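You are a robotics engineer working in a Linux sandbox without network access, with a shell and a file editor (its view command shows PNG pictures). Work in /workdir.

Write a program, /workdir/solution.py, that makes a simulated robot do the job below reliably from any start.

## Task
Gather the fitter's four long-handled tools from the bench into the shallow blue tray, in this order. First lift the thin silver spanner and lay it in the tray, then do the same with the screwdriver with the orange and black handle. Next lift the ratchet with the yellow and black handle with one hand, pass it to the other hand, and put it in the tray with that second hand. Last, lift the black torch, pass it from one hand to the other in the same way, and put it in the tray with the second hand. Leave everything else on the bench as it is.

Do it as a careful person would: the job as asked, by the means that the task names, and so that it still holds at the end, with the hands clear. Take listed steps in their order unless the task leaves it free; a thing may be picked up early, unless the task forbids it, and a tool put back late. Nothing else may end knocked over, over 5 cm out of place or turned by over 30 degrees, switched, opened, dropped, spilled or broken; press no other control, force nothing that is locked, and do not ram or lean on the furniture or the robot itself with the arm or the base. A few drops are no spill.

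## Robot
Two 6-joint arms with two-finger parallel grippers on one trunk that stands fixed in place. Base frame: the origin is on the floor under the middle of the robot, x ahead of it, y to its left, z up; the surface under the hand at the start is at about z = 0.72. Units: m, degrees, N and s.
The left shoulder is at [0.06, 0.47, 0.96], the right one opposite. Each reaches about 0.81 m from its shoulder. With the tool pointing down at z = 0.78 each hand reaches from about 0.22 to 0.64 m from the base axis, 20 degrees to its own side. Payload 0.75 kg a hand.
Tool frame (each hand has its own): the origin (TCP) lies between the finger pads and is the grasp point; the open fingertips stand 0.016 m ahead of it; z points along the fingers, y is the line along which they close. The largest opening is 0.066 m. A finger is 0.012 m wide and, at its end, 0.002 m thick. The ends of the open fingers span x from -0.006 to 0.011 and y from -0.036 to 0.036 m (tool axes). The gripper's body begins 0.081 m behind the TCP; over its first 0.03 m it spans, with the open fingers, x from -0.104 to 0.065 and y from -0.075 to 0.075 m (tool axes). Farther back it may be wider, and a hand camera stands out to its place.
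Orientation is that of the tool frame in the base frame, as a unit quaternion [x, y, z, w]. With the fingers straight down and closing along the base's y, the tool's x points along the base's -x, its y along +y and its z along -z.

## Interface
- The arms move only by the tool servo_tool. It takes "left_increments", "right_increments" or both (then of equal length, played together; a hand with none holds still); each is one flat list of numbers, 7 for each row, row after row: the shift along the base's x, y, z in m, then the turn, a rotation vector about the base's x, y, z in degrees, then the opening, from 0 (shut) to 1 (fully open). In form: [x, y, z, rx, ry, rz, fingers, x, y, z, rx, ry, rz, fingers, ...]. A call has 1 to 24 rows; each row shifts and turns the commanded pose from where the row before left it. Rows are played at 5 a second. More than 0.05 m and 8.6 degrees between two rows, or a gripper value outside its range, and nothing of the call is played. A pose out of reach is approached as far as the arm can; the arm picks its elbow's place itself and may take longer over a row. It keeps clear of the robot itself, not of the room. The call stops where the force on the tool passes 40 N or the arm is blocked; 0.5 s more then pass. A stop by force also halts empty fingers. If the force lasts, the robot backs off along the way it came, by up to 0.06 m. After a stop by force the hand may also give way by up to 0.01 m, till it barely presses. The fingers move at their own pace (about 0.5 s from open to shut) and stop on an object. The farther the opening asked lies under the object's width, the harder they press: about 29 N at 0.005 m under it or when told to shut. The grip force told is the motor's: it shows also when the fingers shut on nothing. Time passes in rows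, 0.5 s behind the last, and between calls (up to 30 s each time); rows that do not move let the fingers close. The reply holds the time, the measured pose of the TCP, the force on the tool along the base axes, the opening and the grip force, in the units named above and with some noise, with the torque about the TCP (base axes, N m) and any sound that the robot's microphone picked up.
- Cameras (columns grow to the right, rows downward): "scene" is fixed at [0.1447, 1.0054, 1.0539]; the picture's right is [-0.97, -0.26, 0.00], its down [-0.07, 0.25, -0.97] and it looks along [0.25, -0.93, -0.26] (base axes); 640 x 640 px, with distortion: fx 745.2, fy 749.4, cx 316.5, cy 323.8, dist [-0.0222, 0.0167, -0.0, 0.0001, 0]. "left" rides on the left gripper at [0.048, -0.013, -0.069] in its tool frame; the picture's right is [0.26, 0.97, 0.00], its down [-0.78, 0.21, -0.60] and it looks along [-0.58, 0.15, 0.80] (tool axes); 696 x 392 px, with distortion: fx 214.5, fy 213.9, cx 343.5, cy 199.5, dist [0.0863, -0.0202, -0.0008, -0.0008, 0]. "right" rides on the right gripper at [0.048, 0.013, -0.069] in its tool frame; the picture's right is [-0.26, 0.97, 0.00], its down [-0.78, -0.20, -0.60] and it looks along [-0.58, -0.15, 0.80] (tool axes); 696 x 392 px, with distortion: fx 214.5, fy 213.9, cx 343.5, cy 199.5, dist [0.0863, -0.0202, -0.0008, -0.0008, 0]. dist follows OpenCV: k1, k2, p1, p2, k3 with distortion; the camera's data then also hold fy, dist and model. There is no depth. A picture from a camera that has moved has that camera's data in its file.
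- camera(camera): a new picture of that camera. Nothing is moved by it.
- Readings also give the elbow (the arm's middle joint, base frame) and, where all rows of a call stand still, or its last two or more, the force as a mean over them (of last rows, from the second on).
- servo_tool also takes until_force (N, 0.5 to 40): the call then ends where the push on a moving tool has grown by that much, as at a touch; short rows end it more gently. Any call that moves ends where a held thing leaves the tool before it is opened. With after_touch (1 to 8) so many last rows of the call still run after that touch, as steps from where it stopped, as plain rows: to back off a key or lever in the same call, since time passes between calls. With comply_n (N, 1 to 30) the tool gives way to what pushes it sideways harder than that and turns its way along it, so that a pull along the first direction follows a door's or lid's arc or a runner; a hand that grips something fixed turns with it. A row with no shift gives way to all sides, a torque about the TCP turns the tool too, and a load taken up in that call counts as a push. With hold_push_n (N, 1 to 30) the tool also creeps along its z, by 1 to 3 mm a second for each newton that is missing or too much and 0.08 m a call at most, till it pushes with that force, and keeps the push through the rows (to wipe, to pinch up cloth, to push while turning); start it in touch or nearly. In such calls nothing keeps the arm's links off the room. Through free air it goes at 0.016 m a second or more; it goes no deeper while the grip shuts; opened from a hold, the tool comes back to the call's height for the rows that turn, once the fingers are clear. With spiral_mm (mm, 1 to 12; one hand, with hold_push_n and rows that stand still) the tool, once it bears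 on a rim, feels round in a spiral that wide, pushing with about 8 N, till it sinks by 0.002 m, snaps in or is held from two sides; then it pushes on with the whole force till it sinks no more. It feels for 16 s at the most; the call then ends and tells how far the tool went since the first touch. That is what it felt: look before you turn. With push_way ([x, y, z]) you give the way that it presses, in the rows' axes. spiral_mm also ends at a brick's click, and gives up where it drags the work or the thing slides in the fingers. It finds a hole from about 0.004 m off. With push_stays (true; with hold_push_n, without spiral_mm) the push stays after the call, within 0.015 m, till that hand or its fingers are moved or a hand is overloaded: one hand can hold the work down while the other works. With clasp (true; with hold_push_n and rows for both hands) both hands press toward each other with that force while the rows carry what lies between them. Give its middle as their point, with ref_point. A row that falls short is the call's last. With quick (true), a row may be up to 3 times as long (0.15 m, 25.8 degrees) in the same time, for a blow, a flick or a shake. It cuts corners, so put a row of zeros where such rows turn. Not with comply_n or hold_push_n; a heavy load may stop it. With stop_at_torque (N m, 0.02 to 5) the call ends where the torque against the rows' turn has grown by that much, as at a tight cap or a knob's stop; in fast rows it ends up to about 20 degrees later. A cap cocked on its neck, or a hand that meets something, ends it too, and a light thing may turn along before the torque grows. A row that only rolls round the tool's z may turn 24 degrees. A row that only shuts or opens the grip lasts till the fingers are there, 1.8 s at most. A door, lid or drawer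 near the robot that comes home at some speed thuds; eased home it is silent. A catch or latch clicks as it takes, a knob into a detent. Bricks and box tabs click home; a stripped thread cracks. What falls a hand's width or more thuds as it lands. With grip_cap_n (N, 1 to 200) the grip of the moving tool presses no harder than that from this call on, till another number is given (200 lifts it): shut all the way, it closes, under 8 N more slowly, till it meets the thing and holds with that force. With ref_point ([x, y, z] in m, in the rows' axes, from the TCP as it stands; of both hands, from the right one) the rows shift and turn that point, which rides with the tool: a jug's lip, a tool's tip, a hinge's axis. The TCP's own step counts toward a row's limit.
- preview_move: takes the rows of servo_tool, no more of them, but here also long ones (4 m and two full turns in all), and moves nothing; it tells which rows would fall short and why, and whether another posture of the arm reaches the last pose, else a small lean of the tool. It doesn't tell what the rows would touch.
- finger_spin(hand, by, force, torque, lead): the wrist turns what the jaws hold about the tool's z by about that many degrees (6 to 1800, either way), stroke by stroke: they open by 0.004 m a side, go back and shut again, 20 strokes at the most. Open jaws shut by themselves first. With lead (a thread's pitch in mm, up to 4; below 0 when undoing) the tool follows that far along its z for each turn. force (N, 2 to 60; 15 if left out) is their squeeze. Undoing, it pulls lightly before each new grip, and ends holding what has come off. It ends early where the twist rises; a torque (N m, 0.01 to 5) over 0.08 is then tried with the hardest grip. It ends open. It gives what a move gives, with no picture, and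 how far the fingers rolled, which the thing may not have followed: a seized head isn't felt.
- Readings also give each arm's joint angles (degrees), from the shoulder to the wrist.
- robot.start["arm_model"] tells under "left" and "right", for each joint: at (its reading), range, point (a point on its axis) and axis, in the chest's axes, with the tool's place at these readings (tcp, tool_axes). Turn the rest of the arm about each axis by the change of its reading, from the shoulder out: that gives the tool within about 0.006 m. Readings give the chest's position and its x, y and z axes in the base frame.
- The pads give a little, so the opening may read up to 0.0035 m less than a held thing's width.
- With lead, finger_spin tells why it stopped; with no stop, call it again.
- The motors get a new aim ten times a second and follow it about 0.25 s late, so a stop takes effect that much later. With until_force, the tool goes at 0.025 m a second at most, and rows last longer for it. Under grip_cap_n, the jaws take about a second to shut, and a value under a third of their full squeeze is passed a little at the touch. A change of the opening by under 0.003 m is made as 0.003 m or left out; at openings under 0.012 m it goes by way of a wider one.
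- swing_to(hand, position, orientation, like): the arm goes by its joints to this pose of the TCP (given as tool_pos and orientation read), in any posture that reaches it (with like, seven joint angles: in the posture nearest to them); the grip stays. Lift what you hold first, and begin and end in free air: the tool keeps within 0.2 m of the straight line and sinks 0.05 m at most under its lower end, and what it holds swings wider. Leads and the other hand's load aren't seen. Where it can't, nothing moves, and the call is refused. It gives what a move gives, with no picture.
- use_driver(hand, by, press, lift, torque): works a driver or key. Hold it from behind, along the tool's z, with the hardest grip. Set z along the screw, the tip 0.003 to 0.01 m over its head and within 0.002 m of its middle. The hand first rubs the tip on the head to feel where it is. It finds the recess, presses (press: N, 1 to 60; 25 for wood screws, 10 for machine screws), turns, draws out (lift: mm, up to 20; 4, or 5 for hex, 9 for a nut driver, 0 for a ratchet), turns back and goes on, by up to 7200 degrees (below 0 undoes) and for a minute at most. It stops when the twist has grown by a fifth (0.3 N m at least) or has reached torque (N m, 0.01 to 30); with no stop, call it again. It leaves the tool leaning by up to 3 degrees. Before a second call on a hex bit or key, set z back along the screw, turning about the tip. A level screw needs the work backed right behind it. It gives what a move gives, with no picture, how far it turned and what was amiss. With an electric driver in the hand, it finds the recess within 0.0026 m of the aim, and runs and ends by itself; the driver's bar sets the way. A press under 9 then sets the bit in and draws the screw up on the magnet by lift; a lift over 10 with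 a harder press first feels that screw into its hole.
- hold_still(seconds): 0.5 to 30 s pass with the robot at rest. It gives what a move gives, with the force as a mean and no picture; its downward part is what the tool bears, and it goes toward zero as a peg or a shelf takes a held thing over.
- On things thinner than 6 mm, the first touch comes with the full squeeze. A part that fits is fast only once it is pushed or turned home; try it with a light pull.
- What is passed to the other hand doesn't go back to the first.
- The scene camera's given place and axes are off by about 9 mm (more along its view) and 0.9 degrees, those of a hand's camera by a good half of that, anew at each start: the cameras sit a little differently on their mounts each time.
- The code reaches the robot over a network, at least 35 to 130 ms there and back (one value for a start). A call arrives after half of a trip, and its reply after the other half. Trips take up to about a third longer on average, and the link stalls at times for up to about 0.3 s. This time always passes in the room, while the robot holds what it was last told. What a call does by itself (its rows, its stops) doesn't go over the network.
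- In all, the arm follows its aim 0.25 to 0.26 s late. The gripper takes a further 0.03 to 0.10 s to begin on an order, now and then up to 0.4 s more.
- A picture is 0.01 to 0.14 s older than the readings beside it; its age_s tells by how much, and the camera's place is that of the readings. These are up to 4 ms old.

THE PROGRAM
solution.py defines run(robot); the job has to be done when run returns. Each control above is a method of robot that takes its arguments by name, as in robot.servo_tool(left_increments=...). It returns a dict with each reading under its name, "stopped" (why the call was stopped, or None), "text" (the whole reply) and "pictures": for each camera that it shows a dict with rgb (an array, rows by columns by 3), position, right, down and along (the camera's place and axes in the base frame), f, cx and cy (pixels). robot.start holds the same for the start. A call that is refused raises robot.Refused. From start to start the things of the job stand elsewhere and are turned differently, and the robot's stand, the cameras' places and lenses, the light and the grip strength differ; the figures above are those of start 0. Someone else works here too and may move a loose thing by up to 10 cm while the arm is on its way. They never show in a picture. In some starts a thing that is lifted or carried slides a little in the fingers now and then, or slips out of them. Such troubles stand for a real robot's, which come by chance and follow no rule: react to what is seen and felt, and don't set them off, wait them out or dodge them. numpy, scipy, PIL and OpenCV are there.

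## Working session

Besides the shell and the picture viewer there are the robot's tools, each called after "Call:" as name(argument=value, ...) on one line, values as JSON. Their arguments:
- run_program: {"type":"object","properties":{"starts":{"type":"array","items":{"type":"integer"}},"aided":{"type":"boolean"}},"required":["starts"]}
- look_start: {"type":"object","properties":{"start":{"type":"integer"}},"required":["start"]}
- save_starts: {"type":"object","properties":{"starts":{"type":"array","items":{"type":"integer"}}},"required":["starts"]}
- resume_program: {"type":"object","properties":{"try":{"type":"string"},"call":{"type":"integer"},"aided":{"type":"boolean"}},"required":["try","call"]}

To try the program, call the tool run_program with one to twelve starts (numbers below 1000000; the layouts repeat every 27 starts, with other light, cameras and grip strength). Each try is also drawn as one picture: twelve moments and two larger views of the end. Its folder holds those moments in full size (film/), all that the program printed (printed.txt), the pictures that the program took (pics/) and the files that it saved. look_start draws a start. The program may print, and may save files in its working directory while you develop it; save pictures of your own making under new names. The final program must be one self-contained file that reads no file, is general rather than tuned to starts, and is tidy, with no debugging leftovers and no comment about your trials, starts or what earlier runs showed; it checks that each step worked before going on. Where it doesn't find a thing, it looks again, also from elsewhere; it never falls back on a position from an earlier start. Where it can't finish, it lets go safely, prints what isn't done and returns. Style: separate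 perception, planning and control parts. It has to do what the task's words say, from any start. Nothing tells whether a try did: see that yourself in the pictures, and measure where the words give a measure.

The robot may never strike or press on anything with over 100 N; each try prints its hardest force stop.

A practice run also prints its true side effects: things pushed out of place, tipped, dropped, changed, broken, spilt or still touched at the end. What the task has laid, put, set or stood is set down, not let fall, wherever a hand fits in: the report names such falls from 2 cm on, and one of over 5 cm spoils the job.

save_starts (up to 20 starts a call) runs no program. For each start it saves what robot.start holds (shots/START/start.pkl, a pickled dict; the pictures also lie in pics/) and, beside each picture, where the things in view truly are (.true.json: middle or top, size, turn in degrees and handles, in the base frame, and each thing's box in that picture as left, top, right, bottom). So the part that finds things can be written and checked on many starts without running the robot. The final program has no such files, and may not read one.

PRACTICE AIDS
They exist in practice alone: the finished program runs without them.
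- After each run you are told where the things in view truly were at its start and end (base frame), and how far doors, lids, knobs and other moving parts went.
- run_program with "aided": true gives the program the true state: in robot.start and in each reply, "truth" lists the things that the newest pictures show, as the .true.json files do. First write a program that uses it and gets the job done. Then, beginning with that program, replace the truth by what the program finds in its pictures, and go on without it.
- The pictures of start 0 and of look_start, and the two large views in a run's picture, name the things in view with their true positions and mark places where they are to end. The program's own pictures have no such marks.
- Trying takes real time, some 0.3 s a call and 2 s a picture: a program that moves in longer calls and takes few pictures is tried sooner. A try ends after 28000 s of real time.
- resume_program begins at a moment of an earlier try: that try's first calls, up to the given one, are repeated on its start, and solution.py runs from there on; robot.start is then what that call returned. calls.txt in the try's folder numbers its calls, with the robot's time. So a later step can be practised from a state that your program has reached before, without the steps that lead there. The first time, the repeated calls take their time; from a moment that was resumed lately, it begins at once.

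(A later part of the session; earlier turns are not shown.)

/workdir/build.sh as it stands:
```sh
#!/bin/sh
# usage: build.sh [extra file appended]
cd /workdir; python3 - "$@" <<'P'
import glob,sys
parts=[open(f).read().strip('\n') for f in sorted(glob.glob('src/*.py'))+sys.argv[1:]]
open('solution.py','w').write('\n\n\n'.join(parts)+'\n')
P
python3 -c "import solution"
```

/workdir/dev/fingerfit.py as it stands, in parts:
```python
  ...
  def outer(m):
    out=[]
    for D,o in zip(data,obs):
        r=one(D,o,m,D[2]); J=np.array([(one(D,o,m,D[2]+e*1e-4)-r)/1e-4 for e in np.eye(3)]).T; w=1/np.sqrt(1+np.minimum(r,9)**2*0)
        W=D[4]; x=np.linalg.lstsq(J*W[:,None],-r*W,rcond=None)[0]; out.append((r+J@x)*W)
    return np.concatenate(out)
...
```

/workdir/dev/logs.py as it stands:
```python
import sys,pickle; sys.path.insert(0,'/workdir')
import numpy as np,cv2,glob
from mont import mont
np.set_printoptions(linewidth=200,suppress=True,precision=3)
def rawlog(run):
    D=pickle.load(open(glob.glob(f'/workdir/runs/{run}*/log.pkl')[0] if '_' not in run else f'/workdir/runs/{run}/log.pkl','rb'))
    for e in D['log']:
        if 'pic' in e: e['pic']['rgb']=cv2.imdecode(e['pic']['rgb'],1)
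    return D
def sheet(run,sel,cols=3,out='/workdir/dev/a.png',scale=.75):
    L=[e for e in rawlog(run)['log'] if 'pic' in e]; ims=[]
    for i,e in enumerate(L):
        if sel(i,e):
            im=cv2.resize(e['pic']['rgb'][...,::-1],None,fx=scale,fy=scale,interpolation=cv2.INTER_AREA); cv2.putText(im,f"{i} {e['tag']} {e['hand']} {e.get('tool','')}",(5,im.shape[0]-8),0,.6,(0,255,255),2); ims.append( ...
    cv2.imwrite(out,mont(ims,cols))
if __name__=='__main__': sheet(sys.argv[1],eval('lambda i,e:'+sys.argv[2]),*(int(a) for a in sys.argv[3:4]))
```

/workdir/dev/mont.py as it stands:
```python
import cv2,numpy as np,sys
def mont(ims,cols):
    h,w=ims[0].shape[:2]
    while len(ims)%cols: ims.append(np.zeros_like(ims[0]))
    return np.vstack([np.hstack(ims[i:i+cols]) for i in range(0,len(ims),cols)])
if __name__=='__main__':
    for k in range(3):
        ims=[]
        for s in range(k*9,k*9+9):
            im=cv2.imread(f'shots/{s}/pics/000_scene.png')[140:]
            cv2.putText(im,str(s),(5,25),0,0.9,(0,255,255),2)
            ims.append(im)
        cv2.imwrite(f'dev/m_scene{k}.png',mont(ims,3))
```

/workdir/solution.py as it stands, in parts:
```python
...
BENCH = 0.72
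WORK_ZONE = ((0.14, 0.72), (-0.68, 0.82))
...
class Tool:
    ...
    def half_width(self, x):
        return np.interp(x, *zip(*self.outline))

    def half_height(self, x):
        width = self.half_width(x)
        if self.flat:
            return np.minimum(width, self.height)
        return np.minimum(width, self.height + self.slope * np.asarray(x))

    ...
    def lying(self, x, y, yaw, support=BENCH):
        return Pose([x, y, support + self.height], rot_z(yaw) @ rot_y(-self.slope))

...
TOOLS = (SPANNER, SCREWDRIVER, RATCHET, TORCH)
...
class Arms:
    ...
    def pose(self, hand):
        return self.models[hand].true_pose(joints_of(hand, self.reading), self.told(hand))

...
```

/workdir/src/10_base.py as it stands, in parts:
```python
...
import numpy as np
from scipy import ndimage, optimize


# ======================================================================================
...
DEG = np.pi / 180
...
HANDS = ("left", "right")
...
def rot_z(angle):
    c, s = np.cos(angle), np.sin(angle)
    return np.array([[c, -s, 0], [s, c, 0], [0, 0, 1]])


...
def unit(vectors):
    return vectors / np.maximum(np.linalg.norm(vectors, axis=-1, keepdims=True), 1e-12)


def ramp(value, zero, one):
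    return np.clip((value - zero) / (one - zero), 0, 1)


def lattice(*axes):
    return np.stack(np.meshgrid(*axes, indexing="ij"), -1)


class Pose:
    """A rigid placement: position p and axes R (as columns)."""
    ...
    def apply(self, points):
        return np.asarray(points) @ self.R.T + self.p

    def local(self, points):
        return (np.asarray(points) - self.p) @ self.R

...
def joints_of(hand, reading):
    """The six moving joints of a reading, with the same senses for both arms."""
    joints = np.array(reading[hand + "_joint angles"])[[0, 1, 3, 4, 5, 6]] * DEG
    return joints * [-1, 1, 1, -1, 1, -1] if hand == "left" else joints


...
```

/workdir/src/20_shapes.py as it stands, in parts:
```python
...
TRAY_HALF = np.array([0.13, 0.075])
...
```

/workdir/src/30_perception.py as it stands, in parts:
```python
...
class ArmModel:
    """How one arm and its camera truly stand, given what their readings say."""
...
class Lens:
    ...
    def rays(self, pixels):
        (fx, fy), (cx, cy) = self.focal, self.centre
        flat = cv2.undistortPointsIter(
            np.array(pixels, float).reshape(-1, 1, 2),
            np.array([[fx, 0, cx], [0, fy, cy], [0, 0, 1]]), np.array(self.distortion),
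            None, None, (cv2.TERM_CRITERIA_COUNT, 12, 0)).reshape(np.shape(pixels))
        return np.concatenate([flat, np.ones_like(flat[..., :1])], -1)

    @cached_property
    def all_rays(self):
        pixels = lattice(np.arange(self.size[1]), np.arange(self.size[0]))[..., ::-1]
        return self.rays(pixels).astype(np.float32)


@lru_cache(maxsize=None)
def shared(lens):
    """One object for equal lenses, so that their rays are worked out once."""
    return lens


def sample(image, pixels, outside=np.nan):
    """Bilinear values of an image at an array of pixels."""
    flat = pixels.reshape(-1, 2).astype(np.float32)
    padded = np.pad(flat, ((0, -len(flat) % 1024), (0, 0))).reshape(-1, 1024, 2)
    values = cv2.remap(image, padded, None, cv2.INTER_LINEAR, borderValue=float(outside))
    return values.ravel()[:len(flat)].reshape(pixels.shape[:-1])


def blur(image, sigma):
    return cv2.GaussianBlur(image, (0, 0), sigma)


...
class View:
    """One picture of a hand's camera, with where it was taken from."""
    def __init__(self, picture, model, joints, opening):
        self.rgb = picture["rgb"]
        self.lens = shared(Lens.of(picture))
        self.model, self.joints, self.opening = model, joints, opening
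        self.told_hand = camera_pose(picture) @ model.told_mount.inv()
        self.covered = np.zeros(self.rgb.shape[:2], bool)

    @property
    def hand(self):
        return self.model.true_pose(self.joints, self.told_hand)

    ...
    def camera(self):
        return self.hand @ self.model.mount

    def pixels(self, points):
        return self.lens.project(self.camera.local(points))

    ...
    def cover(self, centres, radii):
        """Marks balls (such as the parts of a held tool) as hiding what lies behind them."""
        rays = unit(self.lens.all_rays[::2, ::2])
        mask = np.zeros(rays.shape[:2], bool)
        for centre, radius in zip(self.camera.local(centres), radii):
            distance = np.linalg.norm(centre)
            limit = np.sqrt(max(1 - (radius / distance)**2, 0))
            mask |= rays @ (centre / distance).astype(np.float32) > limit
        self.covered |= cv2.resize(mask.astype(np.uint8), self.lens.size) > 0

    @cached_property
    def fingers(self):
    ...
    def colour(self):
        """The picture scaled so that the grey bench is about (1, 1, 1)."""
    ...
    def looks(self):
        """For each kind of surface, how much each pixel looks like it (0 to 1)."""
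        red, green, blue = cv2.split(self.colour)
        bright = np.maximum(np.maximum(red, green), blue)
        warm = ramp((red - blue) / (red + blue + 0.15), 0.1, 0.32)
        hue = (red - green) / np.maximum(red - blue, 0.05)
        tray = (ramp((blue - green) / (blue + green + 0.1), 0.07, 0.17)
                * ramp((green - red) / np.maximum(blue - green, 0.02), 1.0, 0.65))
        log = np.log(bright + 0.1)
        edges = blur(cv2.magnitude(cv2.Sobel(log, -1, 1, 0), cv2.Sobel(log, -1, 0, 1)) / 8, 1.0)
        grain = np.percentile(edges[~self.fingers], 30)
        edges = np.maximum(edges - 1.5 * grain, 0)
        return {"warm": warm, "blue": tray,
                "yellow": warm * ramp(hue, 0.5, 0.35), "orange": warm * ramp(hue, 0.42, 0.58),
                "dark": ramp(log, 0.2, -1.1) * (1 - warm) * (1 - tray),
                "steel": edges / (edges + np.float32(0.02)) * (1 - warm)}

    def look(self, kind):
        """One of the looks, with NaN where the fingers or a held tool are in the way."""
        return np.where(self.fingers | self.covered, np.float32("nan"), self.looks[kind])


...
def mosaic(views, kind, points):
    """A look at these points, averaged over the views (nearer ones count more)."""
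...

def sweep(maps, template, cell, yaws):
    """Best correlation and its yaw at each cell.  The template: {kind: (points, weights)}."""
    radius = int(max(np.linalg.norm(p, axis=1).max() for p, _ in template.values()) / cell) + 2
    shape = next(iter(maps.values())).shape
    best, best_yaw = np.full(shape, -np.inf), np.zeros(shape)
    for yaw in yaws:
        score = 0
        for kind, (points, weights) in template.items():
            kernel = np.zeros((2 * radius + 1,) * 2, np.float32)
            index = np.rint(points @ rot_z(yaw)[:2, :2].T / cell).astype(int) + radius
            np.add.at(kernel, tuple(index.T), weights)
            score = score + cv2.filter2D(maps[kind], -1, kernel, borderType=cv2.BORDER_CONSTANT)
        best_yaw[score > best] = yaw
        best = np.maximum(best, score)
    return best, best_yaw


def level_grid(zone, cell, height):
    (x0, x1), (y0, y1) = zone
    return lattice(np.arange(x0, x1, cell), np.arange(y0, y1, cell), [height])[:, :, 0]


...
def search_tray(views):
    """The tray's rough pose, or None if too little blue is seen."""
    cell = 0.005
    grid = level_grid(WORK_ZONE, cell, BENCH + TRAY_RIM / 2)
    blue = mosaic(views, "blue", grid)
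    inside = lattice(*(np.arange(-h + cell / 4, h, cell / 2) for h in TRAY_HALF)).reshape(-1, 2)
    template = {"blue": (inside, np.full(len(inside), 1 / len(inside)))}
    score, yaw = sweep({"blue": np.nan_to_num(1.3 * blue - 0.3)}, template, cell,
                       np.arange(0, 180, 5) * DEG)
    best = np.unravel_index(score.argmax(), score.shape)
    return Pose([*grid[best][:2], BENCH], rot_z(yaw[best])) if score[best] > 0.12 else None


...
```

```bash
cd /workdir
cat > src/40_tools.py <<'E'
# ---- The tools ------------------------------------------------------------------------------

@dataclass
class Sighting:
    """A tool's pose, how well what is in view agrees with it, and how much of it is in view."""
    pose: Pose
    agreement: float
    seen: float

    @property
    def score(self):
        return (self.agreement - NO_EVIDENCE) * self.seen


NO_EVIDENCE = 0.2
END_WEIGHT = 5


def contrast(view, kind, inside, outside):
    """How much more like the tool's surface the picture is at inner than at outer pixels."""
    if kind != "steel":
        return np.tanh(2.5 * (sample(view.look(kind), inside) - sample(view.look(kind), outside)))
    steps = [sample(channel, inside) - sample(channel, outside) for channel in view.log_colour]
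    plain = 1 - sample(view.look("warm"), inside) - sample(view.looks["blue"], inside) / 2
    return np.tanh(3 * np.abs(steps).max(0)) * plain


def evidence(tool, view, centres, axes, span):
    """For many poses at once: the mean evidence in view, and the share of the tool in view.

    The tool's outline is tested with pairs of pixels, span to either side of it.
    """
    x = tool.spine(0.005)[:, 0] * (1 - 0.002 / tool.half_length)
    along, to_eye = axes[:, None, :, 0], (view.camera.p - centres)[:, None]
    across = axes[:, None, :, 1] if tool.flat else unit(np.cross(to_eye, along))
    front = np.cross(along, across)
    distance = (to_eye * front).sum(-1, keepdims=True)
    width, height = tool.half_width(x)[:, None], tool.half_height(x)[:, None]
    if not tool.flat:
        width = width / np.sqrt(np.maximum(1 - (width / distance)**2, 0.3))
    spine = centres[:, None] + x[:, None] * along
    left, right, top, back = view.pixels(spine + np.array([
        across * width, -across * width, front * np.sign(distance) * height,
        -front * np.sign(distance) * height * (not tool.flat)]))
    outward = unit(left - right)
    inward = outward * np.minimum(span, np.linalg.norm(left - right, axis=-1, keepdims=True) / 2)
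    values = []
    for start, end, kind in tool.bands:
        own = np.s_[:, (x >= start) & (x < end)]
        values += [contrast(view, kind, (left - inward)[own], (left + span * outward)[own]),
                   contrast(view, kind, (right + inward)[own], (right - span * outward)[own])]
        values += [sample(view.look(kind), top[own]) - (0.3 if kind in ("steel", "dark") else 0)
                   ] * (1 if kind in ("steel", "dark") else 3)
    for last, kind in ((np.s_[:, :4], tool.bands[0][2]), (np.s_[:, :-5:-1], tool.bands[-1][2])):
        onward = unit((left + right)[last][:, :1] - (left + right)[last][:, -1:])
        rim = np.concatenate([top[last], back[last]], 1)
        tip = np.take_along_axis(rim, (rim * onward).sum(-1, keepdims=True).argmax(1)[:, None], 1)
        values += [contrast(view, kind, tip - span * onward, tip + (span + 1) * onward)] * END_WEIGHT
    values = np.concatenate(values, 1)
    seen = np.isfinite(values).mean(1)
    return np.nan_to_num(values).mean(1) / np.maximum(seen, 1e-6), seen


def turned(axes, vectors):
    """These axes, turned by each of many rotation vectors."""
    return Rotation.from_rotvec(vectors).as_matrix() @ axes


def refine(tool, views, pose, freedoms, pivot=None):
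    """The best match near a pose.

    freedoms: rows of a shift and a turn (about pivot), each as large as the doubt about it.
    """
    pivot = pose.p if pivot is None else pivot
    random = np.random.default_rng(0)

    def poses(amounts):
        steps = amounts @ freedoms
        turns = Rotation.from_rotvec(steps[:, 3:]).as_matrix()
        return pivot + steps[:, :3] + turns @ (pose.p - pivot), turns @ pose.R

    def judge(amounts, span):
        results = np.array([evidence(tool, view, *poses(amounts), span) for view in views])
        seen = results[:, 1].sum(0)
        return (results[:, 0] * results[:, 1]).sum(0) / np.maximum(seen, 1e-6), seen / len(views)

    nearness = 0.1 / min(np.linalg.norm(view.camera.p - pose.p) for view in views)
    mean, spread = np.zeros(len(freedoms)), np.eye(len(freedoms))
    for span in (14, 10, 7, 5, 4, 3, 2.5):
        amounts = random.multivariate_normal(mean, spread, 50 * len(freedoms))
        agreement, seen = judge(amounts, max(span * nearness, 2.0))
        scores = (agreement - NO_EVIDENCE) * seen - 0.003 * (amounts**2).sum(1)
        best = amounts[np.argsort(scores)[-5 * len(freedoms):]]
        mean, spread = best.mean(0), 1.3 * np.cov(best.T) + 0.1 * spread
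    agreement, seen = judge(mean[None], max(4 * nearness, 2.5))
    return Sighting(Pose(*(part[0] for part in poses(mean[None]))), agreement[0], seen[0])


def lying_freedoms(pose, shift, turn, loose=False):
    """Doubts about a thing on the bench; a loose one may also lie higher, or tilted."""
    rows = [[shift, 0, 0, 0, 0, 0], [0, shift, 0, 0, 0, 0], [0, 0, 0, 0, 0, turn]]
    if loose:
        rows += [[0, 0, 0.005, 0, 0, 0], [0, 0, 0, *pose.R[:, 1] * 4 * DEG]]
    return np.array(rows)


def template(tool):
    """Points on and beside the tool, seen from above, and their weights for each look."""
    parts = {}
    for start, end, kind in tool.bands:
        x = np.arange(start + 0.001, end, 0.002)
        width = tool.half_width(x)
        weight = 0.002 / tool.half_length * (1 if kind in ("steel", "dark") else 2)
        rows = [(x, width * share, weight / 3) for share in (-0.7, 0, 0.7)]
        rows += [(x, side * (width + 0.008), -weight / 2) for side in (-1, 1)]
        beyond = np.arange(0.004, 0.016, 0.002)
        for tip, way in ((start, -1), (end, 1)):
            if kind not in ("steel", "dark") or abs(tip) > tool.half_length - 0.001:
                rows.append((tip + way * beyond, 0 * beyond, -weight))
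        parts.setdefault(kind, []).extend(np.stack(np.broadcast_arrays(*row), 1) for row in rows)
    return {kind: (np.concatenate(rows)[:, :2], np.concatenate(rows)[:, 2])
            for kind, rows in parts.items()}


def candidates(tool, views, zone, count):
    """The most promising lying poses within a zone of the bench."""
    cell, pattern = 0.003, template(tool)
    grid = level_grid(zone, cell, BENCH + tool.height)
    maps = {}
    for kind in pattern:
        look = mosaic(views, kind, grid)
        known = np.isfinite(look)
        nearby = blur(np.nan_to_num(look), 6) / np.maximum(blur(known.astype(np.float32), 6), 1e-3)
        maps[kind] = np.where(known, look, nearby / 2)
    score, yaw = sweep(maps, pattern, cell, np.arange(0, 360, 6) * DEG)
    peaks = np.argwhere(score == ndimage.maximum_filter(score, 11))
    peaks = peaks[np.argsort(-score[tuple(peaks.T)])[:count]]
    return [tool.lying(*grid[i, j, :2], yaw[i, j]) for i, j in peaks]


def clearest(tool, views, pose, count):
    """The views that show most of a tool at this pose."""
    def worth(view):
        seen = np.isfinite(sample(view.look("warm"), view.pixels(pose.apply(tool.spine()))))
        return seen.mean()**2 / np.linalg.norm(view.camera.p - pose.p)

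    return sorted(views, key=worth)[-count:]


def search_tool(tool, views, zone, expected=None):
    """The best sighting of a lying tool in a zone."""
    guesses = candidates(tool, views, zone, 4)
    sightings = []
    for guess in guesses + [tool.lying(*guesses[0].p[:2], guesses[0].yaw + np.pi)]:
        sightings.append(refine(tool, clearest(tool, views, guess, 2), guess,
                                lying_freedoms(guess, 0.006, 4 * DEG)))
    return sorted(sightings, key=lambda sighting: -sighting.score)
E
python3 - <<'E'
p='/workdir/src/10_base.py'; s=open(p).read()
s=s.replace("from scipy import ndimage, optimize\n","from scipy import ndimage, optimize\nfrom scipy.spatial.transform import Rotation\n"); open(p,'w').write(s)
p='/workdir/src/30_perception.py'; s=open(p).read()
s=s.replace('''    def look(self, kind):
        """One of the looks, with NaN where the fingers or a held tool are in the way."""
        return np.where(self.fingers | self.covered, np.float32("nan"), self.looks[kind])
''','''    @cached_property
    def log_colour(self):
        return cv2.split(np.log(self.colour + 0.1))

    def look(self, kind):
        """One of the looks, with NaN where the fingers or a held tool are in the way."""
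        if kind not in self.masked:
            self.masked[kind] = np.where(self.fingers | self.covered, np.float32("nan"),
                                         self.looks[kind])
        return self.masked[kind]
''').replace('''        self.covered = np.zeros(self.rgb.shape[:2], bool)
''','''        self.covered = np.zeros(self.rgb.shape[:2], bool)
        self.masked = {}
''').replace('''        self.covered |= cv2.resize(mask.astype(np.uint8), self.lens.size) > 0
''','''        self.covered |= cv2.resize(mask.astype(np.uint8), self.lens.size) > 0
        self.masked.clear()
''')
open(p,'w').write(s)
E
./build.sh; cat > dev/vlog.py <<'E'
from logs import *
from solution import *
import time
NAMES={'spanner':'spanner','screwdriver':'cross screwdriver','ratchet':'ratchet','torch':'torch'}
BY={t.name:t for t in TOOLS}
def load(run):
    D=rawlog(run); st=D['start']; M={h:ArmModel(h,st) for h in HANDS}
    for h in HANDS: M[h].offsets=D['models'][h][0]; M[h].mount=Pose(*D['models'][h][1:])
    E=[dict(tag='survey',hand=h,pic=st['pictures'][h],reading=st,truth=st.get('truth',[])) for h in HANDS]+[e for e in D['log'] if 'pic' in e]
    T={}
    for i,e in enumerate(E):
        h=e['hand']; e['i']=i-2; e['view']=View(e['pic'],M[h],joints_of(h,e['reading']),e['reading'][h+'_opening'])
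        T={**T,**{t['name']:t for t in e['truth'] or [] if 'centre' in t}}; e['T']=T
    for e in E[:2]: e['view'].colour
    return D,M,E,Pose(*D['tray'])
def tpose(tool,T):
    t=T[NAMES[tool.name]]; return tool.lying(*t['centre'][:2],t['yaw']*DEG)
def draw(im,view,tool,pose,col=(0,255,0)):
    x=tool.spine(.004)[:,0]; a=pose.R[:,0]; n=pose.R[:,1] if tool.flat else unit(np.cross(view.camera.p-pose.p,a))
    for s in(-1,1):
        P=view.pixels(pose.p+x[:,None]*a+s*tool.half_width(x)[:,None]*n)
        for p in P: cv2.circle(im,tuple(int(round(v)) for v in p),1,col,-1)
    cv2.circle(im,tuple(int(v) for v in view.pixels(pose.p+a*tool.half_length)),4,(0,0,255),1)
def err(p,t): d=t.local(p.p)*1000; return f"({d[0]:.0f},{d[1]:.0f},{((p.yaw-t.yaw)/DEG+180)%360-180:.0f})"
E
cat > dev/tsearch.py <<'E'
from vlog import *
for run in sys.argv[1:]:
    D,M,E,tray=load(run); S=[e for e in E if e['tag']=='survey']; V=[e['view'] for e in S]
    for tool in TOOLS:
        t=time.time(); R=search_tool(tool,V,WORK_ZONE); tp=tpose(tool,S[-1]['T'])
        print(run,tool.name,round(time.time()-t,1),' '.join(f"{err(r.pose,tp)} {r.agreement:.2f}/{r.seen:.2f}" for r in R))
E
cd dev; python3 tsearch.py 009_start0 009_start13 010_start7
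```

```text
009_start0 spanner 1.4 (514,-613,-18) 0.61/1.00 (476,-602,-14) 0.53/1.00 (481,-600,160) 0.53/1.00 (772,-701,-47) 0.49/0.50 (791,-212,-21) 0.22/1.00
009_start0 screwdriver 1.7 (-2,0,-0) 0.68/0.96 (337,4,-114) 0.28/0.90 (-20,-1,-179) 0.24/1.00 (506,337,-115) 0.29/0.46 (563,478,-112) 0.26/0.55
009_start0 ratchet 1.6 (1,2,1) 0.69/0.92 (-6,0,-178) 0.43/0.90 (-92,0,-180) 0.41/0.88 (179,173,108) 0.20/1.00 (-336,-12,104) 0.12/0.68
009_start0 torch 0.7 (-377,257,10) 0.29/0.85 (-947,159,-169) 0.28/0.50 (-374,255,-165) 0.24/0.86 (-346,261,-164) 0.23/0.73 (-923,156,10) 0.22/0.61
009_start13 spanner 1.2 (-755,-839,155) 0.70/0.99 (-755,-839,-25) 0.69/0.99 (-631,-378,70) 0.63/1.00 (-619,-348,69) 0.57/1.00 (-106,331,155) 0.27/0.99
009_start13 screwdriver 1.7 (-4,6,0) 0.60/1.00 (128,513,3) 0.38/0.99 (-3,-8,-176) 0.28/1.00 (-338,-752,-91) 0.30/0.69 (-336,-803,-91) 0.28/0.64
009_start13 ratchet 1.6 (-0,3,1) 0.65/1.00 (546,371,-42) 0.33/0.94 (-5,2,-179) 0.30/1.00 (-669,-355,-125) 0.32/0.54 (-639,-327,-129) 0.22/0.66
009_start13 torch 0.7 (-295,-335,-22) 0.39/0.96 (-291,-338,159) 0.37/0.96 (-242,-355,-23) 0.35/0.96 (597,635,66) 0.36/0.69 (583,596,64) 0.33/0.77
010_start7 spanner 1.1 (-5,-719,-104) 0.69/0.50 (-4,-719,76) 0.69/0.50 (-16,-770,80) 0.69/0.50 (-34,-856,-104) 0.65/0.53 (-41,-889,80) 0.66/0.51
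010_start7 screwdriver 1.6 (3,8,-0) 0.61/0.84 (-230,-59,-80) 0.42/0.61 (-233,159,85) 0.32/0.61 (8,-6,-177) 0.23/0.86 (234,339,-1) 0.18/0.99
010_start7 ratchet 1.5 (5,9,1) 0.63/0.85 (-2,10,-178) 0.33/0.89 (-419,-714,-95) 0.34/0.50 (-268,110,72) 0.27/0.70 (-378,-546,-100) 0.25/0.75
010_start7 torch 0.6 (-849,-364,41) 0.34/0.88 (-1109,-547,41) 0.44/0.50 (-881,-389,41) 0.34/0.83 (-879,-393,-138) 0.33/0.78 (-428,-18,-145) 0.32/0.71
```

```bash
cd /workdir/dev; cat > tmos.py <<'E'
from vlog import *
ims=[]
for run in sys.argv[1:]:
    D,M,E,tray=load(run); V=[e['view'] for e in E if e['tag']=='survey']
    g=level_grid(WORK_ZONE,.003,BENCH+.008)
    for v in V: v.looks.update(r=v.colour[...,0]/1.6,g=v.colour[...,1]/1.6,b=v.colour[...,2]/1.6)
    rgb=np.dstack([mosaic(V,k,g) for k in 'bgr'])
    for m in (rgb,np.dstack([mosaic(V,'dark',g)]*3),np.dstack([mosaic(V,'steel',g)]*3)):
        ims.append((np.nan_to_num(m).clip(0,1)*255).astype(np.uint8)[::-1,::-1].copy())
cv2.imwrite('a.png',mont(ims,3))
E
python3 tmos.py 009_start0 009_start13 010_start7
```

```text
(no output)
```

View /workdir/dev/a.png

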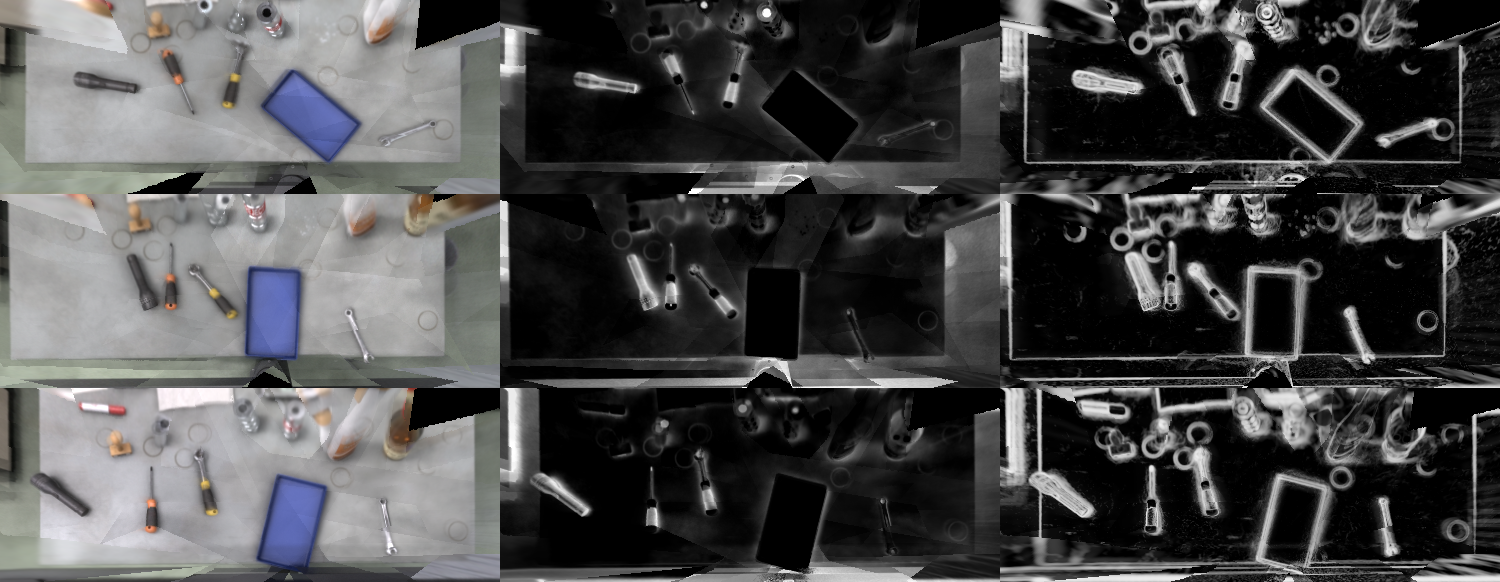

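```bash
cd /workdir; python3 - <<'E'
p='/workdir/src/30_perception.py'; s=open(p).read()
s=s.replace('''        return {"warm": warm, "blue": tray,
                "yellow": warm * ramp(hue, 0.5, 0.35), "orange": warm * ramp(hue, 0.42, 0.58),
                "dark": ramp(log, 0.2, -1.1) * (1 - warm) * (1 - tray),
                "steel": edges / (edges + np.float32(0.02)) * (1 - warm)}
''','''        edges = edges / (edges + np.float32(0.02))
        dark = ramp(log, 0.2, -1.1) * (1 - warm) * (1 - tray)
        floor = ramp(blur((2 * green - red - blue) / (red + green + blue), 2), 0.025, 0.06)
        return {"warm": warm, "blue": tray, "dark": dark, "steel": edges * (1 - warm) * (1 - tray),
                "yellow": warm * ramp(hue, 0.5, 0.35), "orange": warm * ramp(hue, 0.42, 0.58),
                "busy": np.max([ramp(edges, 0.2, 0.7), ramp(dark, 0.4, 0.7), warm, floor / 2], 0)}
''')
open(p,'w').write(s)
p='/workdir/src/40_tools.py'; s=open(p).read()
s=s.replace('''    return {kind: (np.concatenate(rows)[:, :2], np.concatenate(rows)[:, 2])
''','''    ring = margin(tool)[:, :2]
    parts["busy"] = [np.c_[ring, np.full(len(ring), -1.5 / len(ring))]]
    return {kind: (np.concatenate(rows)[:, :2], np.concatenate(rows)[:, 2])
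''').replace('''def template(tool):''','''def margin(tool):
    """Points all round the tool, a finger's width away."""
    x = tool.spine()[:, 0]
    sides = lattice(x, [-1, 1], [0.0]).astype(float)
    sides[..., 1] *= tool.half_width(x)[:, None] + 0.017
    ends = lattice(np.outer([-1, 1], tool.half_length + np.array([0.016, 0.022, 0.028])).ravel(),
                   [-0.008, 0, 0.008], [0.0])
    return np.r_[sides.reshape(-1, 3), ends.reshape(-1, 3)]


def template(tool):''').replace('''    return sorted(sightings, key=lambda sighting: -sighting.score)''','''    for s in sightings:
        s.busy = np.nanmean(mosaic(clearest(tool, views, s.pose, 2), "busy", s.pose.apply(margin(tool))))
    return sorted(sightings, key=lambda sighting: -sighting.score+sighting.busy*.5)''').replace("maps[kind] = np.where(known, look, nearby / 2)","maps[kind] = np.where(known, look, 0.4 if kind == 'busy' else nearby / 2)")
open(p,'w').write(s)
E
./build.sh; cd dev; sed -i 's/{r.seen:.2f}"/{r.seen:.2f}\/{r.busy:.2f}"/' tsearch.py; python3 tsearch.py 009_start0 009_start13 010_start7; sed -i "s/mosaic(V,'dark',g)/mosaic(V,'busy',g)/" tmos.py;  python3 tmos.py 009_start0 009_start13 010_start7
```

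```text
Traceback (most recent call last):
  File "/workdir/dev/tsearch.py", line 5, in <module>
    t=time.time(); R=search_tool(tool,V,WORK_ZONE); tp=tpose(tool,S[-1]['T'])
                     ~~~~~~~~~~~^^^^^^^^^^^^^^^^^^
  File "/workdir/solution.py", line 835, in search_tool
    guesses = candidates(tool, views, zone, 4)
  File "/workdir/solution.py", line 810, in candidates
    cell, pattern = 0.003, template(tool)
                           ~~~~~~~~^^^^^^
  File "/workdir/solution.py", line 802, in template
    ring = margin(tool)[:, :2]
           ~~~~~~^^^^^^
  File "/workdir/solution.py", line 782, in margin
    sides[..., 1] *= tool.half_width(x)[:, None] + 0.017
ValueError: operands could not be broadcast together with shapes (18,2,1) (18,1) (18,2,1) 
```

View /workdir/dev/a.png

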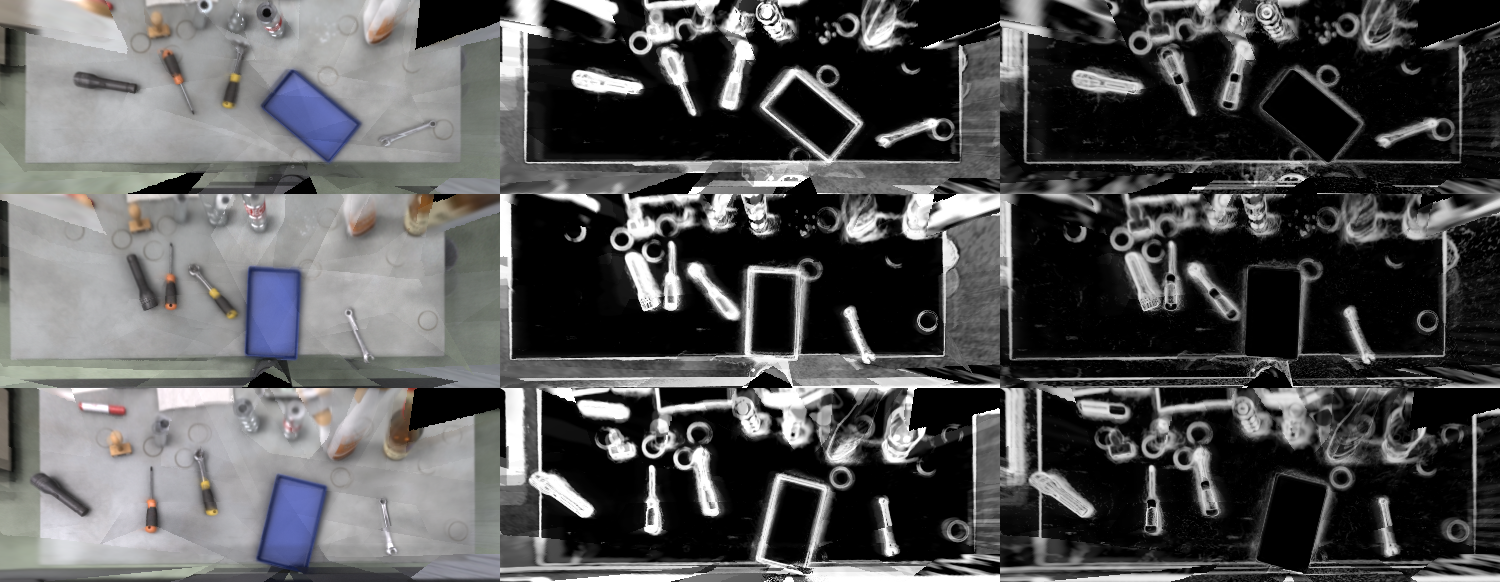

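```bash
cd /workdir; python3 - <<'E'
p='/workdir/src/40_tools.py'; s=open(p).read()
s=s.replace('''    x = tool.spine()[:, 0]
    sides = lattice(x, [-1, 1], [0.0]).astype(float)
    sides[..., 1] *= tool.half_width(x)[:, None] + 0.017
''','''    spine = tool.spine()
    aside = np.outer(tool.half_width(spine[:, 0]) + 0.017, [0, 1, 0])
''').replace("return np.r_[sides.reshape(-1, 3), ends.reshape(-1, 3)]","return np.r_[spine + aside, spine - aside, ends.reshape(-1, 3)]")
open(p,'w').write(s)
E
./build.sh; cd dev; python3 tsearch.py 009_start0 009_start13 010_start7
```

```text
009_start0 spanner 2.0 (-2,-3,-1) 0.52/1.00/0.08 (519,-615,-17) 0.59/1.00/0.31 (489,-603,161) 0.55/1.00/0.32 (482,-603,-16) 0.51/1.00/0.30 (-206,-113,-111) 0.24/1.00/0.20
009_start0 screwdriver 2.3 (-2,0,-0) 0.68/0.96/0.11 (-20,5,169) 0.34/1.00/0.36 (-77,457,-115) 0.31/1.00/0.54 (507,338,-115) 0.29/0.46/0.69 (555,459,-113) 0.25/0.59/0.75
009_start0 ratchet 2.2 (1,2,1) 0.69/0.92/0.19 (-6,0,-178) 0.43/0.90/0.25 (-92,0,-180) 0.41/0.88/0.29 (167,211,106) 0.22/1.00/0.19 (275,-162,95) 0.27/1.00/0.40
009_start0 torch 1.1 (1,-2,1) 0.57/1.00/0.15 (-363,260,10) 0.29/0.80/0.41 (-369,256,-165) 0.24/0.84/0.41 (-447,229,-169) 0.19/1.00/0.39 (-910,174,-160) 0.45/0.42/0.69
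009_start13 spanner 1.8 (-631,-378,70) 0.63/1.00/0.29 (-616,-339,-109) 0.55/1.00/0.30 (-755,-839,155) 0.70/0.99/0.66 (-755,-839,-25) 0.69/0.99/0.67 (-746,-610,42) 0.50/0.53/0.48
009_start13 screwdriver 2.3 (-4,6,0) 0.60/1.00/0.16 (-3,-8,-176) 0.28/1.00/0.21 (-342,-880,86) 0.44/0.50/0.81 (244,284,86) 0.19/0.64/0.61 (-336,-803,-91) 0.28/0.64/0.82
009_start13 ratchet 2.2 (-0,3,1) 0.65/1.00/0.04 (-5,2,-179) 0.30/1.00/0.09 (550,368,-43) 0.32/0.93/0.69 (-733,-438,47) 0.36/0.50/0.75 (-668,-353,-124) 0.33/0.54/0.75
009_start13 torch 1.1 (-299,-335,159) 0.37/0.95/0.49 (-300,-333,-22) 0.39/0.95/0.55 (-242,-355,-23) 0.35/0.96/0.53 (364,103,67) 0.20/0.92/0.39 (591,643,-123) 0.33/0.68/0.91
010_start7 spanner 1.7 (-601,-817,-99) 0.42/0.82/0.44 (-26,-827,76) 0.68/0.51/0.72 (-41,-889,80) 0.66/0.51/0.72 (189,212,80) 0.54/0.50/0.68 (194,205,-103) 0.58/0.50/0.74
010_start7 screwdriver 2.2 (3,8,-0) 0.61/0.84/0.15 (8,-6,-177) 0.23/0.86/0.23 (340,86,99) 0.28/0.81/0.39 (324,338,-180) 0.28/0.73/0.60 (-233,376,-84) 0.29/0.93/0.66
010_start7 ratchet 2.2 (5,9,1) 0.63/0.85/0.17 (-19,168,-7) 0.30/0.98/0.14 (332,178,76) 0.26/0.77/0.29 (-418,-719,76) 0.31/0.50/0.74 (-420,-716,-94) 0.34/0.50/0.78
010_start7 torch 1.1 (-426,-14,43) 0.29/0.80/0.42 (-489,-83,-137) 0.22/0.86/0.37 (-1109,-548,38) 0.43/0.50/0.84 (-1106,-545,-147) 0.44/0.50/0.87 (-1062,-517,-133) 0.34/0.50/0.81
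```

```bash
cd /workdir; python3 - <<'E'
p='/workdir/src/30_perception.py'; s=open(p).read()
a=s.index('def sweep('); b=s.index('def level_grid')
s=s[:a]+'''def sweep(parts, cell, yaws):
    """Tries a pattern at every cell and yaw; returns each cell's best score and its yaw.

    A part is a map and some points; the score is the product of the maps' means at the points.
    """
    pad = int(max(np.linalg.norm(points[:, :2], axis=1).max() for _, points in parts) / cell) + 2
    rows, columns = parts[0][0].shape
    padded = [np.pad(values, pad, mode="edge") for values, _ in parts]
    best, best_yaw = np.zeros((rows, columns), np.float32), np.zeros((rows, columns))
    for yaw in yaws:
        score = 1
        for values, (_, points) in zip(padded, parts):
            offsets = np.rint(points[:, :2] @ rot_z(yaw)[:2, :2].T / cell).astype(int) + pad
            score = score * sum(values[i:i + rows, j:j + columns] for i, j in offsets) / len(points)
        best_yaw[score > best] = yaw
        best = np.maximum(best, score)
    return best, best_yaw


'''+s[b:]
a=s.index('    inside = lattice(*(np.arange(-h + cell / 4'); b=s.index('    best = np.unravel_index(score.argmax()')
s=s[:a]+'''    inside = lattice(np.linspace(-1, 1, 13), np.linspace(-1, 1, 7)).reshape(-1, 2)
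    outside = inside[np.abs(inside).max(1) == 1] * (TRAY_HALF + 0.01)
    score, yaw = sweep([(np.nan_to_num(blue, nan=0.3), inside * (TRAY_HALF - 0.005)),
                        (1 - np.nan_to_num(blue, nan=0.2), outside)],
                       cell, np.arange(0, 180, 4) * DEG)
'''+s[b:].replace("if score[best] > 0.12","if score[best] > 0.35",1)
open(p,'w').write(s)
p='/workdir/src/40_tools.py'; s=open(p).read()
a=s.index('def margin('); b=s.index('    peaks = np.argwhere')
s=s[:a]+'''def margins(tool):
    """Groups of points round the tool, a finger's width away: its two sides and its two ends."""
    spine = tool.spine(0.02)
    aside = np.outer(tool.half_width(spine[:, 0]) + 0.016, [0, 1, 0])
    end = lattice(tool.half_length + np.array([0.017, 0.026]), [-0.005, 0.005], [0]).reshape(-1, 3)
    return [spine + aside, spine - aside, end, -end]


def candidates(tool, views, zone, count):
    """The most promising lying poses within a zone of the bench."""
    cell = 0.004
    grid = level_grid(zone, cell, BENCH + tool.height)
    maps = {kind: np.nan_to_num(mosaic(views, kind, grid), nan=0.25) + np.float32(0.05)
            for kind in {"busy", *(band[2] for band in tool.bands)}}
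    parts = [(maps[kind], np.c_[np.arange(start + 0.006, end - 0.003, 0.009)] * [1, 0])
             for start, end, kind in tool.bands]
    parts += [(1 - 0.6 * maps["busy"], points) for points in margins(tool)]
    score, yaw = sweep(parts, cell, np.arange(0, 360, 5) * DEG)
'''+s[b:].replace("s.pose.apply(margin(tool))","s.pose.apply(np.concatenate(margins(tool)))")
open(p,'w').write(s)
E
./build.sh; cd dev; python3 tsearch.py 009_start0 009_start13 010_start7
```

```text
009_start0 spanner 1.3 (-2,-3,-1) 0.52/1.00/0.09 (0,-4,179) 0.52/1.00/0.11 (796,-451,-25) 0.64/1.00/0.41 (574,-382,83) 0.47/1.00/0.23 (-201,-101,70) 0.23/1.00/0.20
009_start0 screwdriver 0.8 (-2,0,-0) 0.68/0.96/0.13 (-20,6,169) 0.34/1.00/0.35 (-105,-1,-176) 0.33/0.96/0.46 (117,609,-100) 0.27/0.90/0.41 (-194,7,176) 0.28/1.00/0.50
009_start0 ratchet 0.8 (2,-2,-4) 0.69/0.91/0.28 (-92,-1,-178) 0.41/0.88/0.29 (267,-590,128) 0.35/0.18/0.08 (-4,1,171) 0.39/0.88/0.38 (-342,48,3) 0.16/0.35/0.41
009_start0 torch 0.5 (1,-2,1) 0.57/1.00/0.17 (318,3,-178) 0.44/0.72/0.59 (-301,255,82) 0.09/0.42/0.29 (291,-48,107) 0.30/0.92/0.62 (291,-51,-89) 0.33/0.88/0.68
009_start13 spanner 1.1 (-4,-4,179) 0.65/0.99/0.10 (-4,-4,-0) 0.64/0.99/0.10 (-412,-417,-15) 0.48/1.00/0.20 (-552,-202,137) 0.57/1.00/0.49 (-243,-673,-114) 0.17/1.00/0.13
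009_start13 screwdriver 0.8 (-4,5,0) 0.60/1.00/0.16 (-21,1,-169) 0.35/1.00/0.19 (-106,5,-180) 0.38/0.90/0.26 (202,-757,165) 0.24/0.66/0.68 (221,-928,-117) 0.24/0.48/0.71
009_start13 ratchet 0.7 (-0,3,1) 0.65/1.00/0.05 (-6,2,-179) 0.30/1.00/0.13 (-94,-1,-176) 0.37/0.97/0.27 (-316,77,-41) 0.30/0.21/0.52 (-211,-705,134) 0.38/0.20/0.59
009_start13 torch 0.5 (11,4,-177) 0.41/1.00/0.33 (373,128,-108) 0.21/0.85/0.39 (399,188,-39) 0.22/0.40/0.47 (399,188,142) 0.20/0.38/0.47 (364,263,63) 0.29/0.82/0.63
010_start7 spanner 1.1 (-13,-5,178) 0.59/1.00/0.07 (-13,-5,-2) 0.58/1.00/0.08 (-487,-511,83) 0.54/1.00/0.22 (-531,-757,-120) 0.46/1.00/0.53 (-198,304,169) 0.27/0.91/0.25
010_start7 screwdriver 0.8 (3,8,0) 0.61/0.84/0.15 (-88,16,164) 0.40/1.00/0.30 (-16,5,-169) 0.32/0.82/0.24 (-96,3,-177) 0.44/0.87/0.66 (174,-752,132) 0.26/0.61/0.38
010_start7 ratchet 0.7 (7,9,1) 0.63/0.86/0.23 (-2,10,-179) 0.33/0.89/0.29 (-81,-2,179) 0.39/0.90/0.43 (80,-833,164) 0.27/0.32/0.38 (87,-685,143) 0.45/0.19/0.46
010_start7 torch 0.5 (4,-11,179) 0.44/1.00/0.36 (197,-19,131) 0.48/0.96/0.45 (9,-13,-2) 0.38/1.00/0.33 (256,-93,-57) 0.35/1.00/0.39 (311,-151,154) 0.24/0.87/0.44
```

```bash
cd /workdir/dev; cat > tnear.py <<'E'
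from vlog import *
ims=[]
for run in sys.argv[2:]:
    D,M,E,tray=load(run); n={}
    for e in E:
        if e['tag'] not in('hover','down'): continue
        tool=BY[e['tool']]; n[tool]=n.get(tool,0)+1
        if n[tool]>4 or tool.name not in sys.argv[1]: continue
        v=e['view']; tp=tpose(tool,e['T']); t=time.time(); z=tuple((c-.14,c+.14) for c in tp.p[:2])
        R=search_tool(tool,[v],z); r=R[0]
        print(run,e['i'],e['tag'],tool.name,round(v.hand.p[2],2),round(time.time()-t,1),' '.join(f"{err(r.pose,tp)} {r.agreement:.2f}/{r.seen:.2f}/{r.busy:.2f}" for r in R[:3]))
        im=v.rgb[...,::-1].copy(); draw(im,v,tool,r.pose); ims.append(im[:300,148:548])
cv2.imwrite('a.png',mont(ims[:20],4))
E
python3 tnear.py torch,spanner 009_start0 009_start13 010_start7
```

```text
009_start0 14 hover spanner 0.85 0.2 (-1,-2,-3) 0.69/1.00/0.00 (-1,-3,177) 0.67/1.00/0.00 (110,-62,124) 0.40/0.90/0.23
009_start0 15 hover spanner 0.79 0.3 (-2,-2,176) 0.70/0.82/0.01 (2,-2,-4) 0.66/0.83/0.00 (114,-51,142) 0.26/0.67/0.23
009_start0 16 down spanner 0.74 0.3 (0,-4,-2) 0.68/0.80/0.00 (-2,-4,178) 0.69/0.79/0.04 (75,10,14) 0.38/0.95/0.35
009_start0 63 hover torch 0.85 0.2 (-0,-4,1) 0.59/0.99/0.12 (6,-16,177) 0.33/0.99/0.34 (92,128,16) 0.00/0.10/0.07
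009_start0 64 hover torch 0.8 0.2 (8,-3,1) 0.61/0.86/0.04 (18,-12,-179) 0.40/0.90/0.32 (83,132,162) -0.04/0.04/0.00
009_start0 65 down torch 0.74 0.2 (21,-3,1) 0.57/0.90/0.31 (48,130,-40) 0.01/0.04/0.00 (51,130,-36) -0.06/0.04/0.00
009_start13 14 hover spanner 0.85 0.3 (-7,-0,-2) 0.60/1.00/0.14 (-5,-2,178) 0.57/1.00/0.14 (55,-40,-114) 0.60/1.00/0.43
009_start13 15 hover spanner 0.79 0.3 (-6,3,180) 0.62/0.92/0.03 (-8,3,-0) 0.62/0.92/0.04 (49,-45,-118) 0.35/0.78/0.13
009_start13 16 down spanner 0.74 0.3 (-6,1,-3) 0.60/0.86/0.05 (-4,1,177) 0.60/0.86/0.05 (41,-2,-4) 0.54/0.62/0.27
009_start13 54 hover torch 0.85 0.2 (4,-9,1) 0.52/0.95/0.18 (73,118,-141) 0.05/0.15/0.00 (83,-138,43) -0.06/0.12/0.00
009_start13 55 hover torch 0.8 0.2 (8,-9,2) 0.51/0.88/0.14 (89,102,29) 0.00/0.00/0.00 (70,-117,-135) 0.00/0.05/0.00
009_start13 56 down torch 0.74 0.2 (25,-9,2) 0.49/0.90/0.25 (39,1,-178) 0.44/0.96/0.39 (65,1,-3) 0.27/1.00/0.44
010_start7 77 hover torch 0.83 0.2 (12,1,0) 0.48/0.88/0.15 (15,-8,-179) 0.37/0.89/0.24 (-84,27,145) 0.23/0.34/0.17
010_start7 78 hover torch 0.81 0.2 (14,2,1) 0.47/0.88/0.20 (16,-8,-179) 0.36/0.88/0.28 (173,-6,-58) 0.38/0.73/0.32
010_start7 82 hover torch 0.82 0.2 (14,2,0) 0.46/0.91/0.20 (14,-9,179) 0.35/0.89/0.32 (181,3,119) 0.34/0.79/0.52
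010_start7 83 hover torch 0.81 0.2 (7,1,0) 0.44/1.00/0.30 (155,-7,-56) 0.37/0.76/0.34 (154,-6,133) 0.34/0.82/0.40
```

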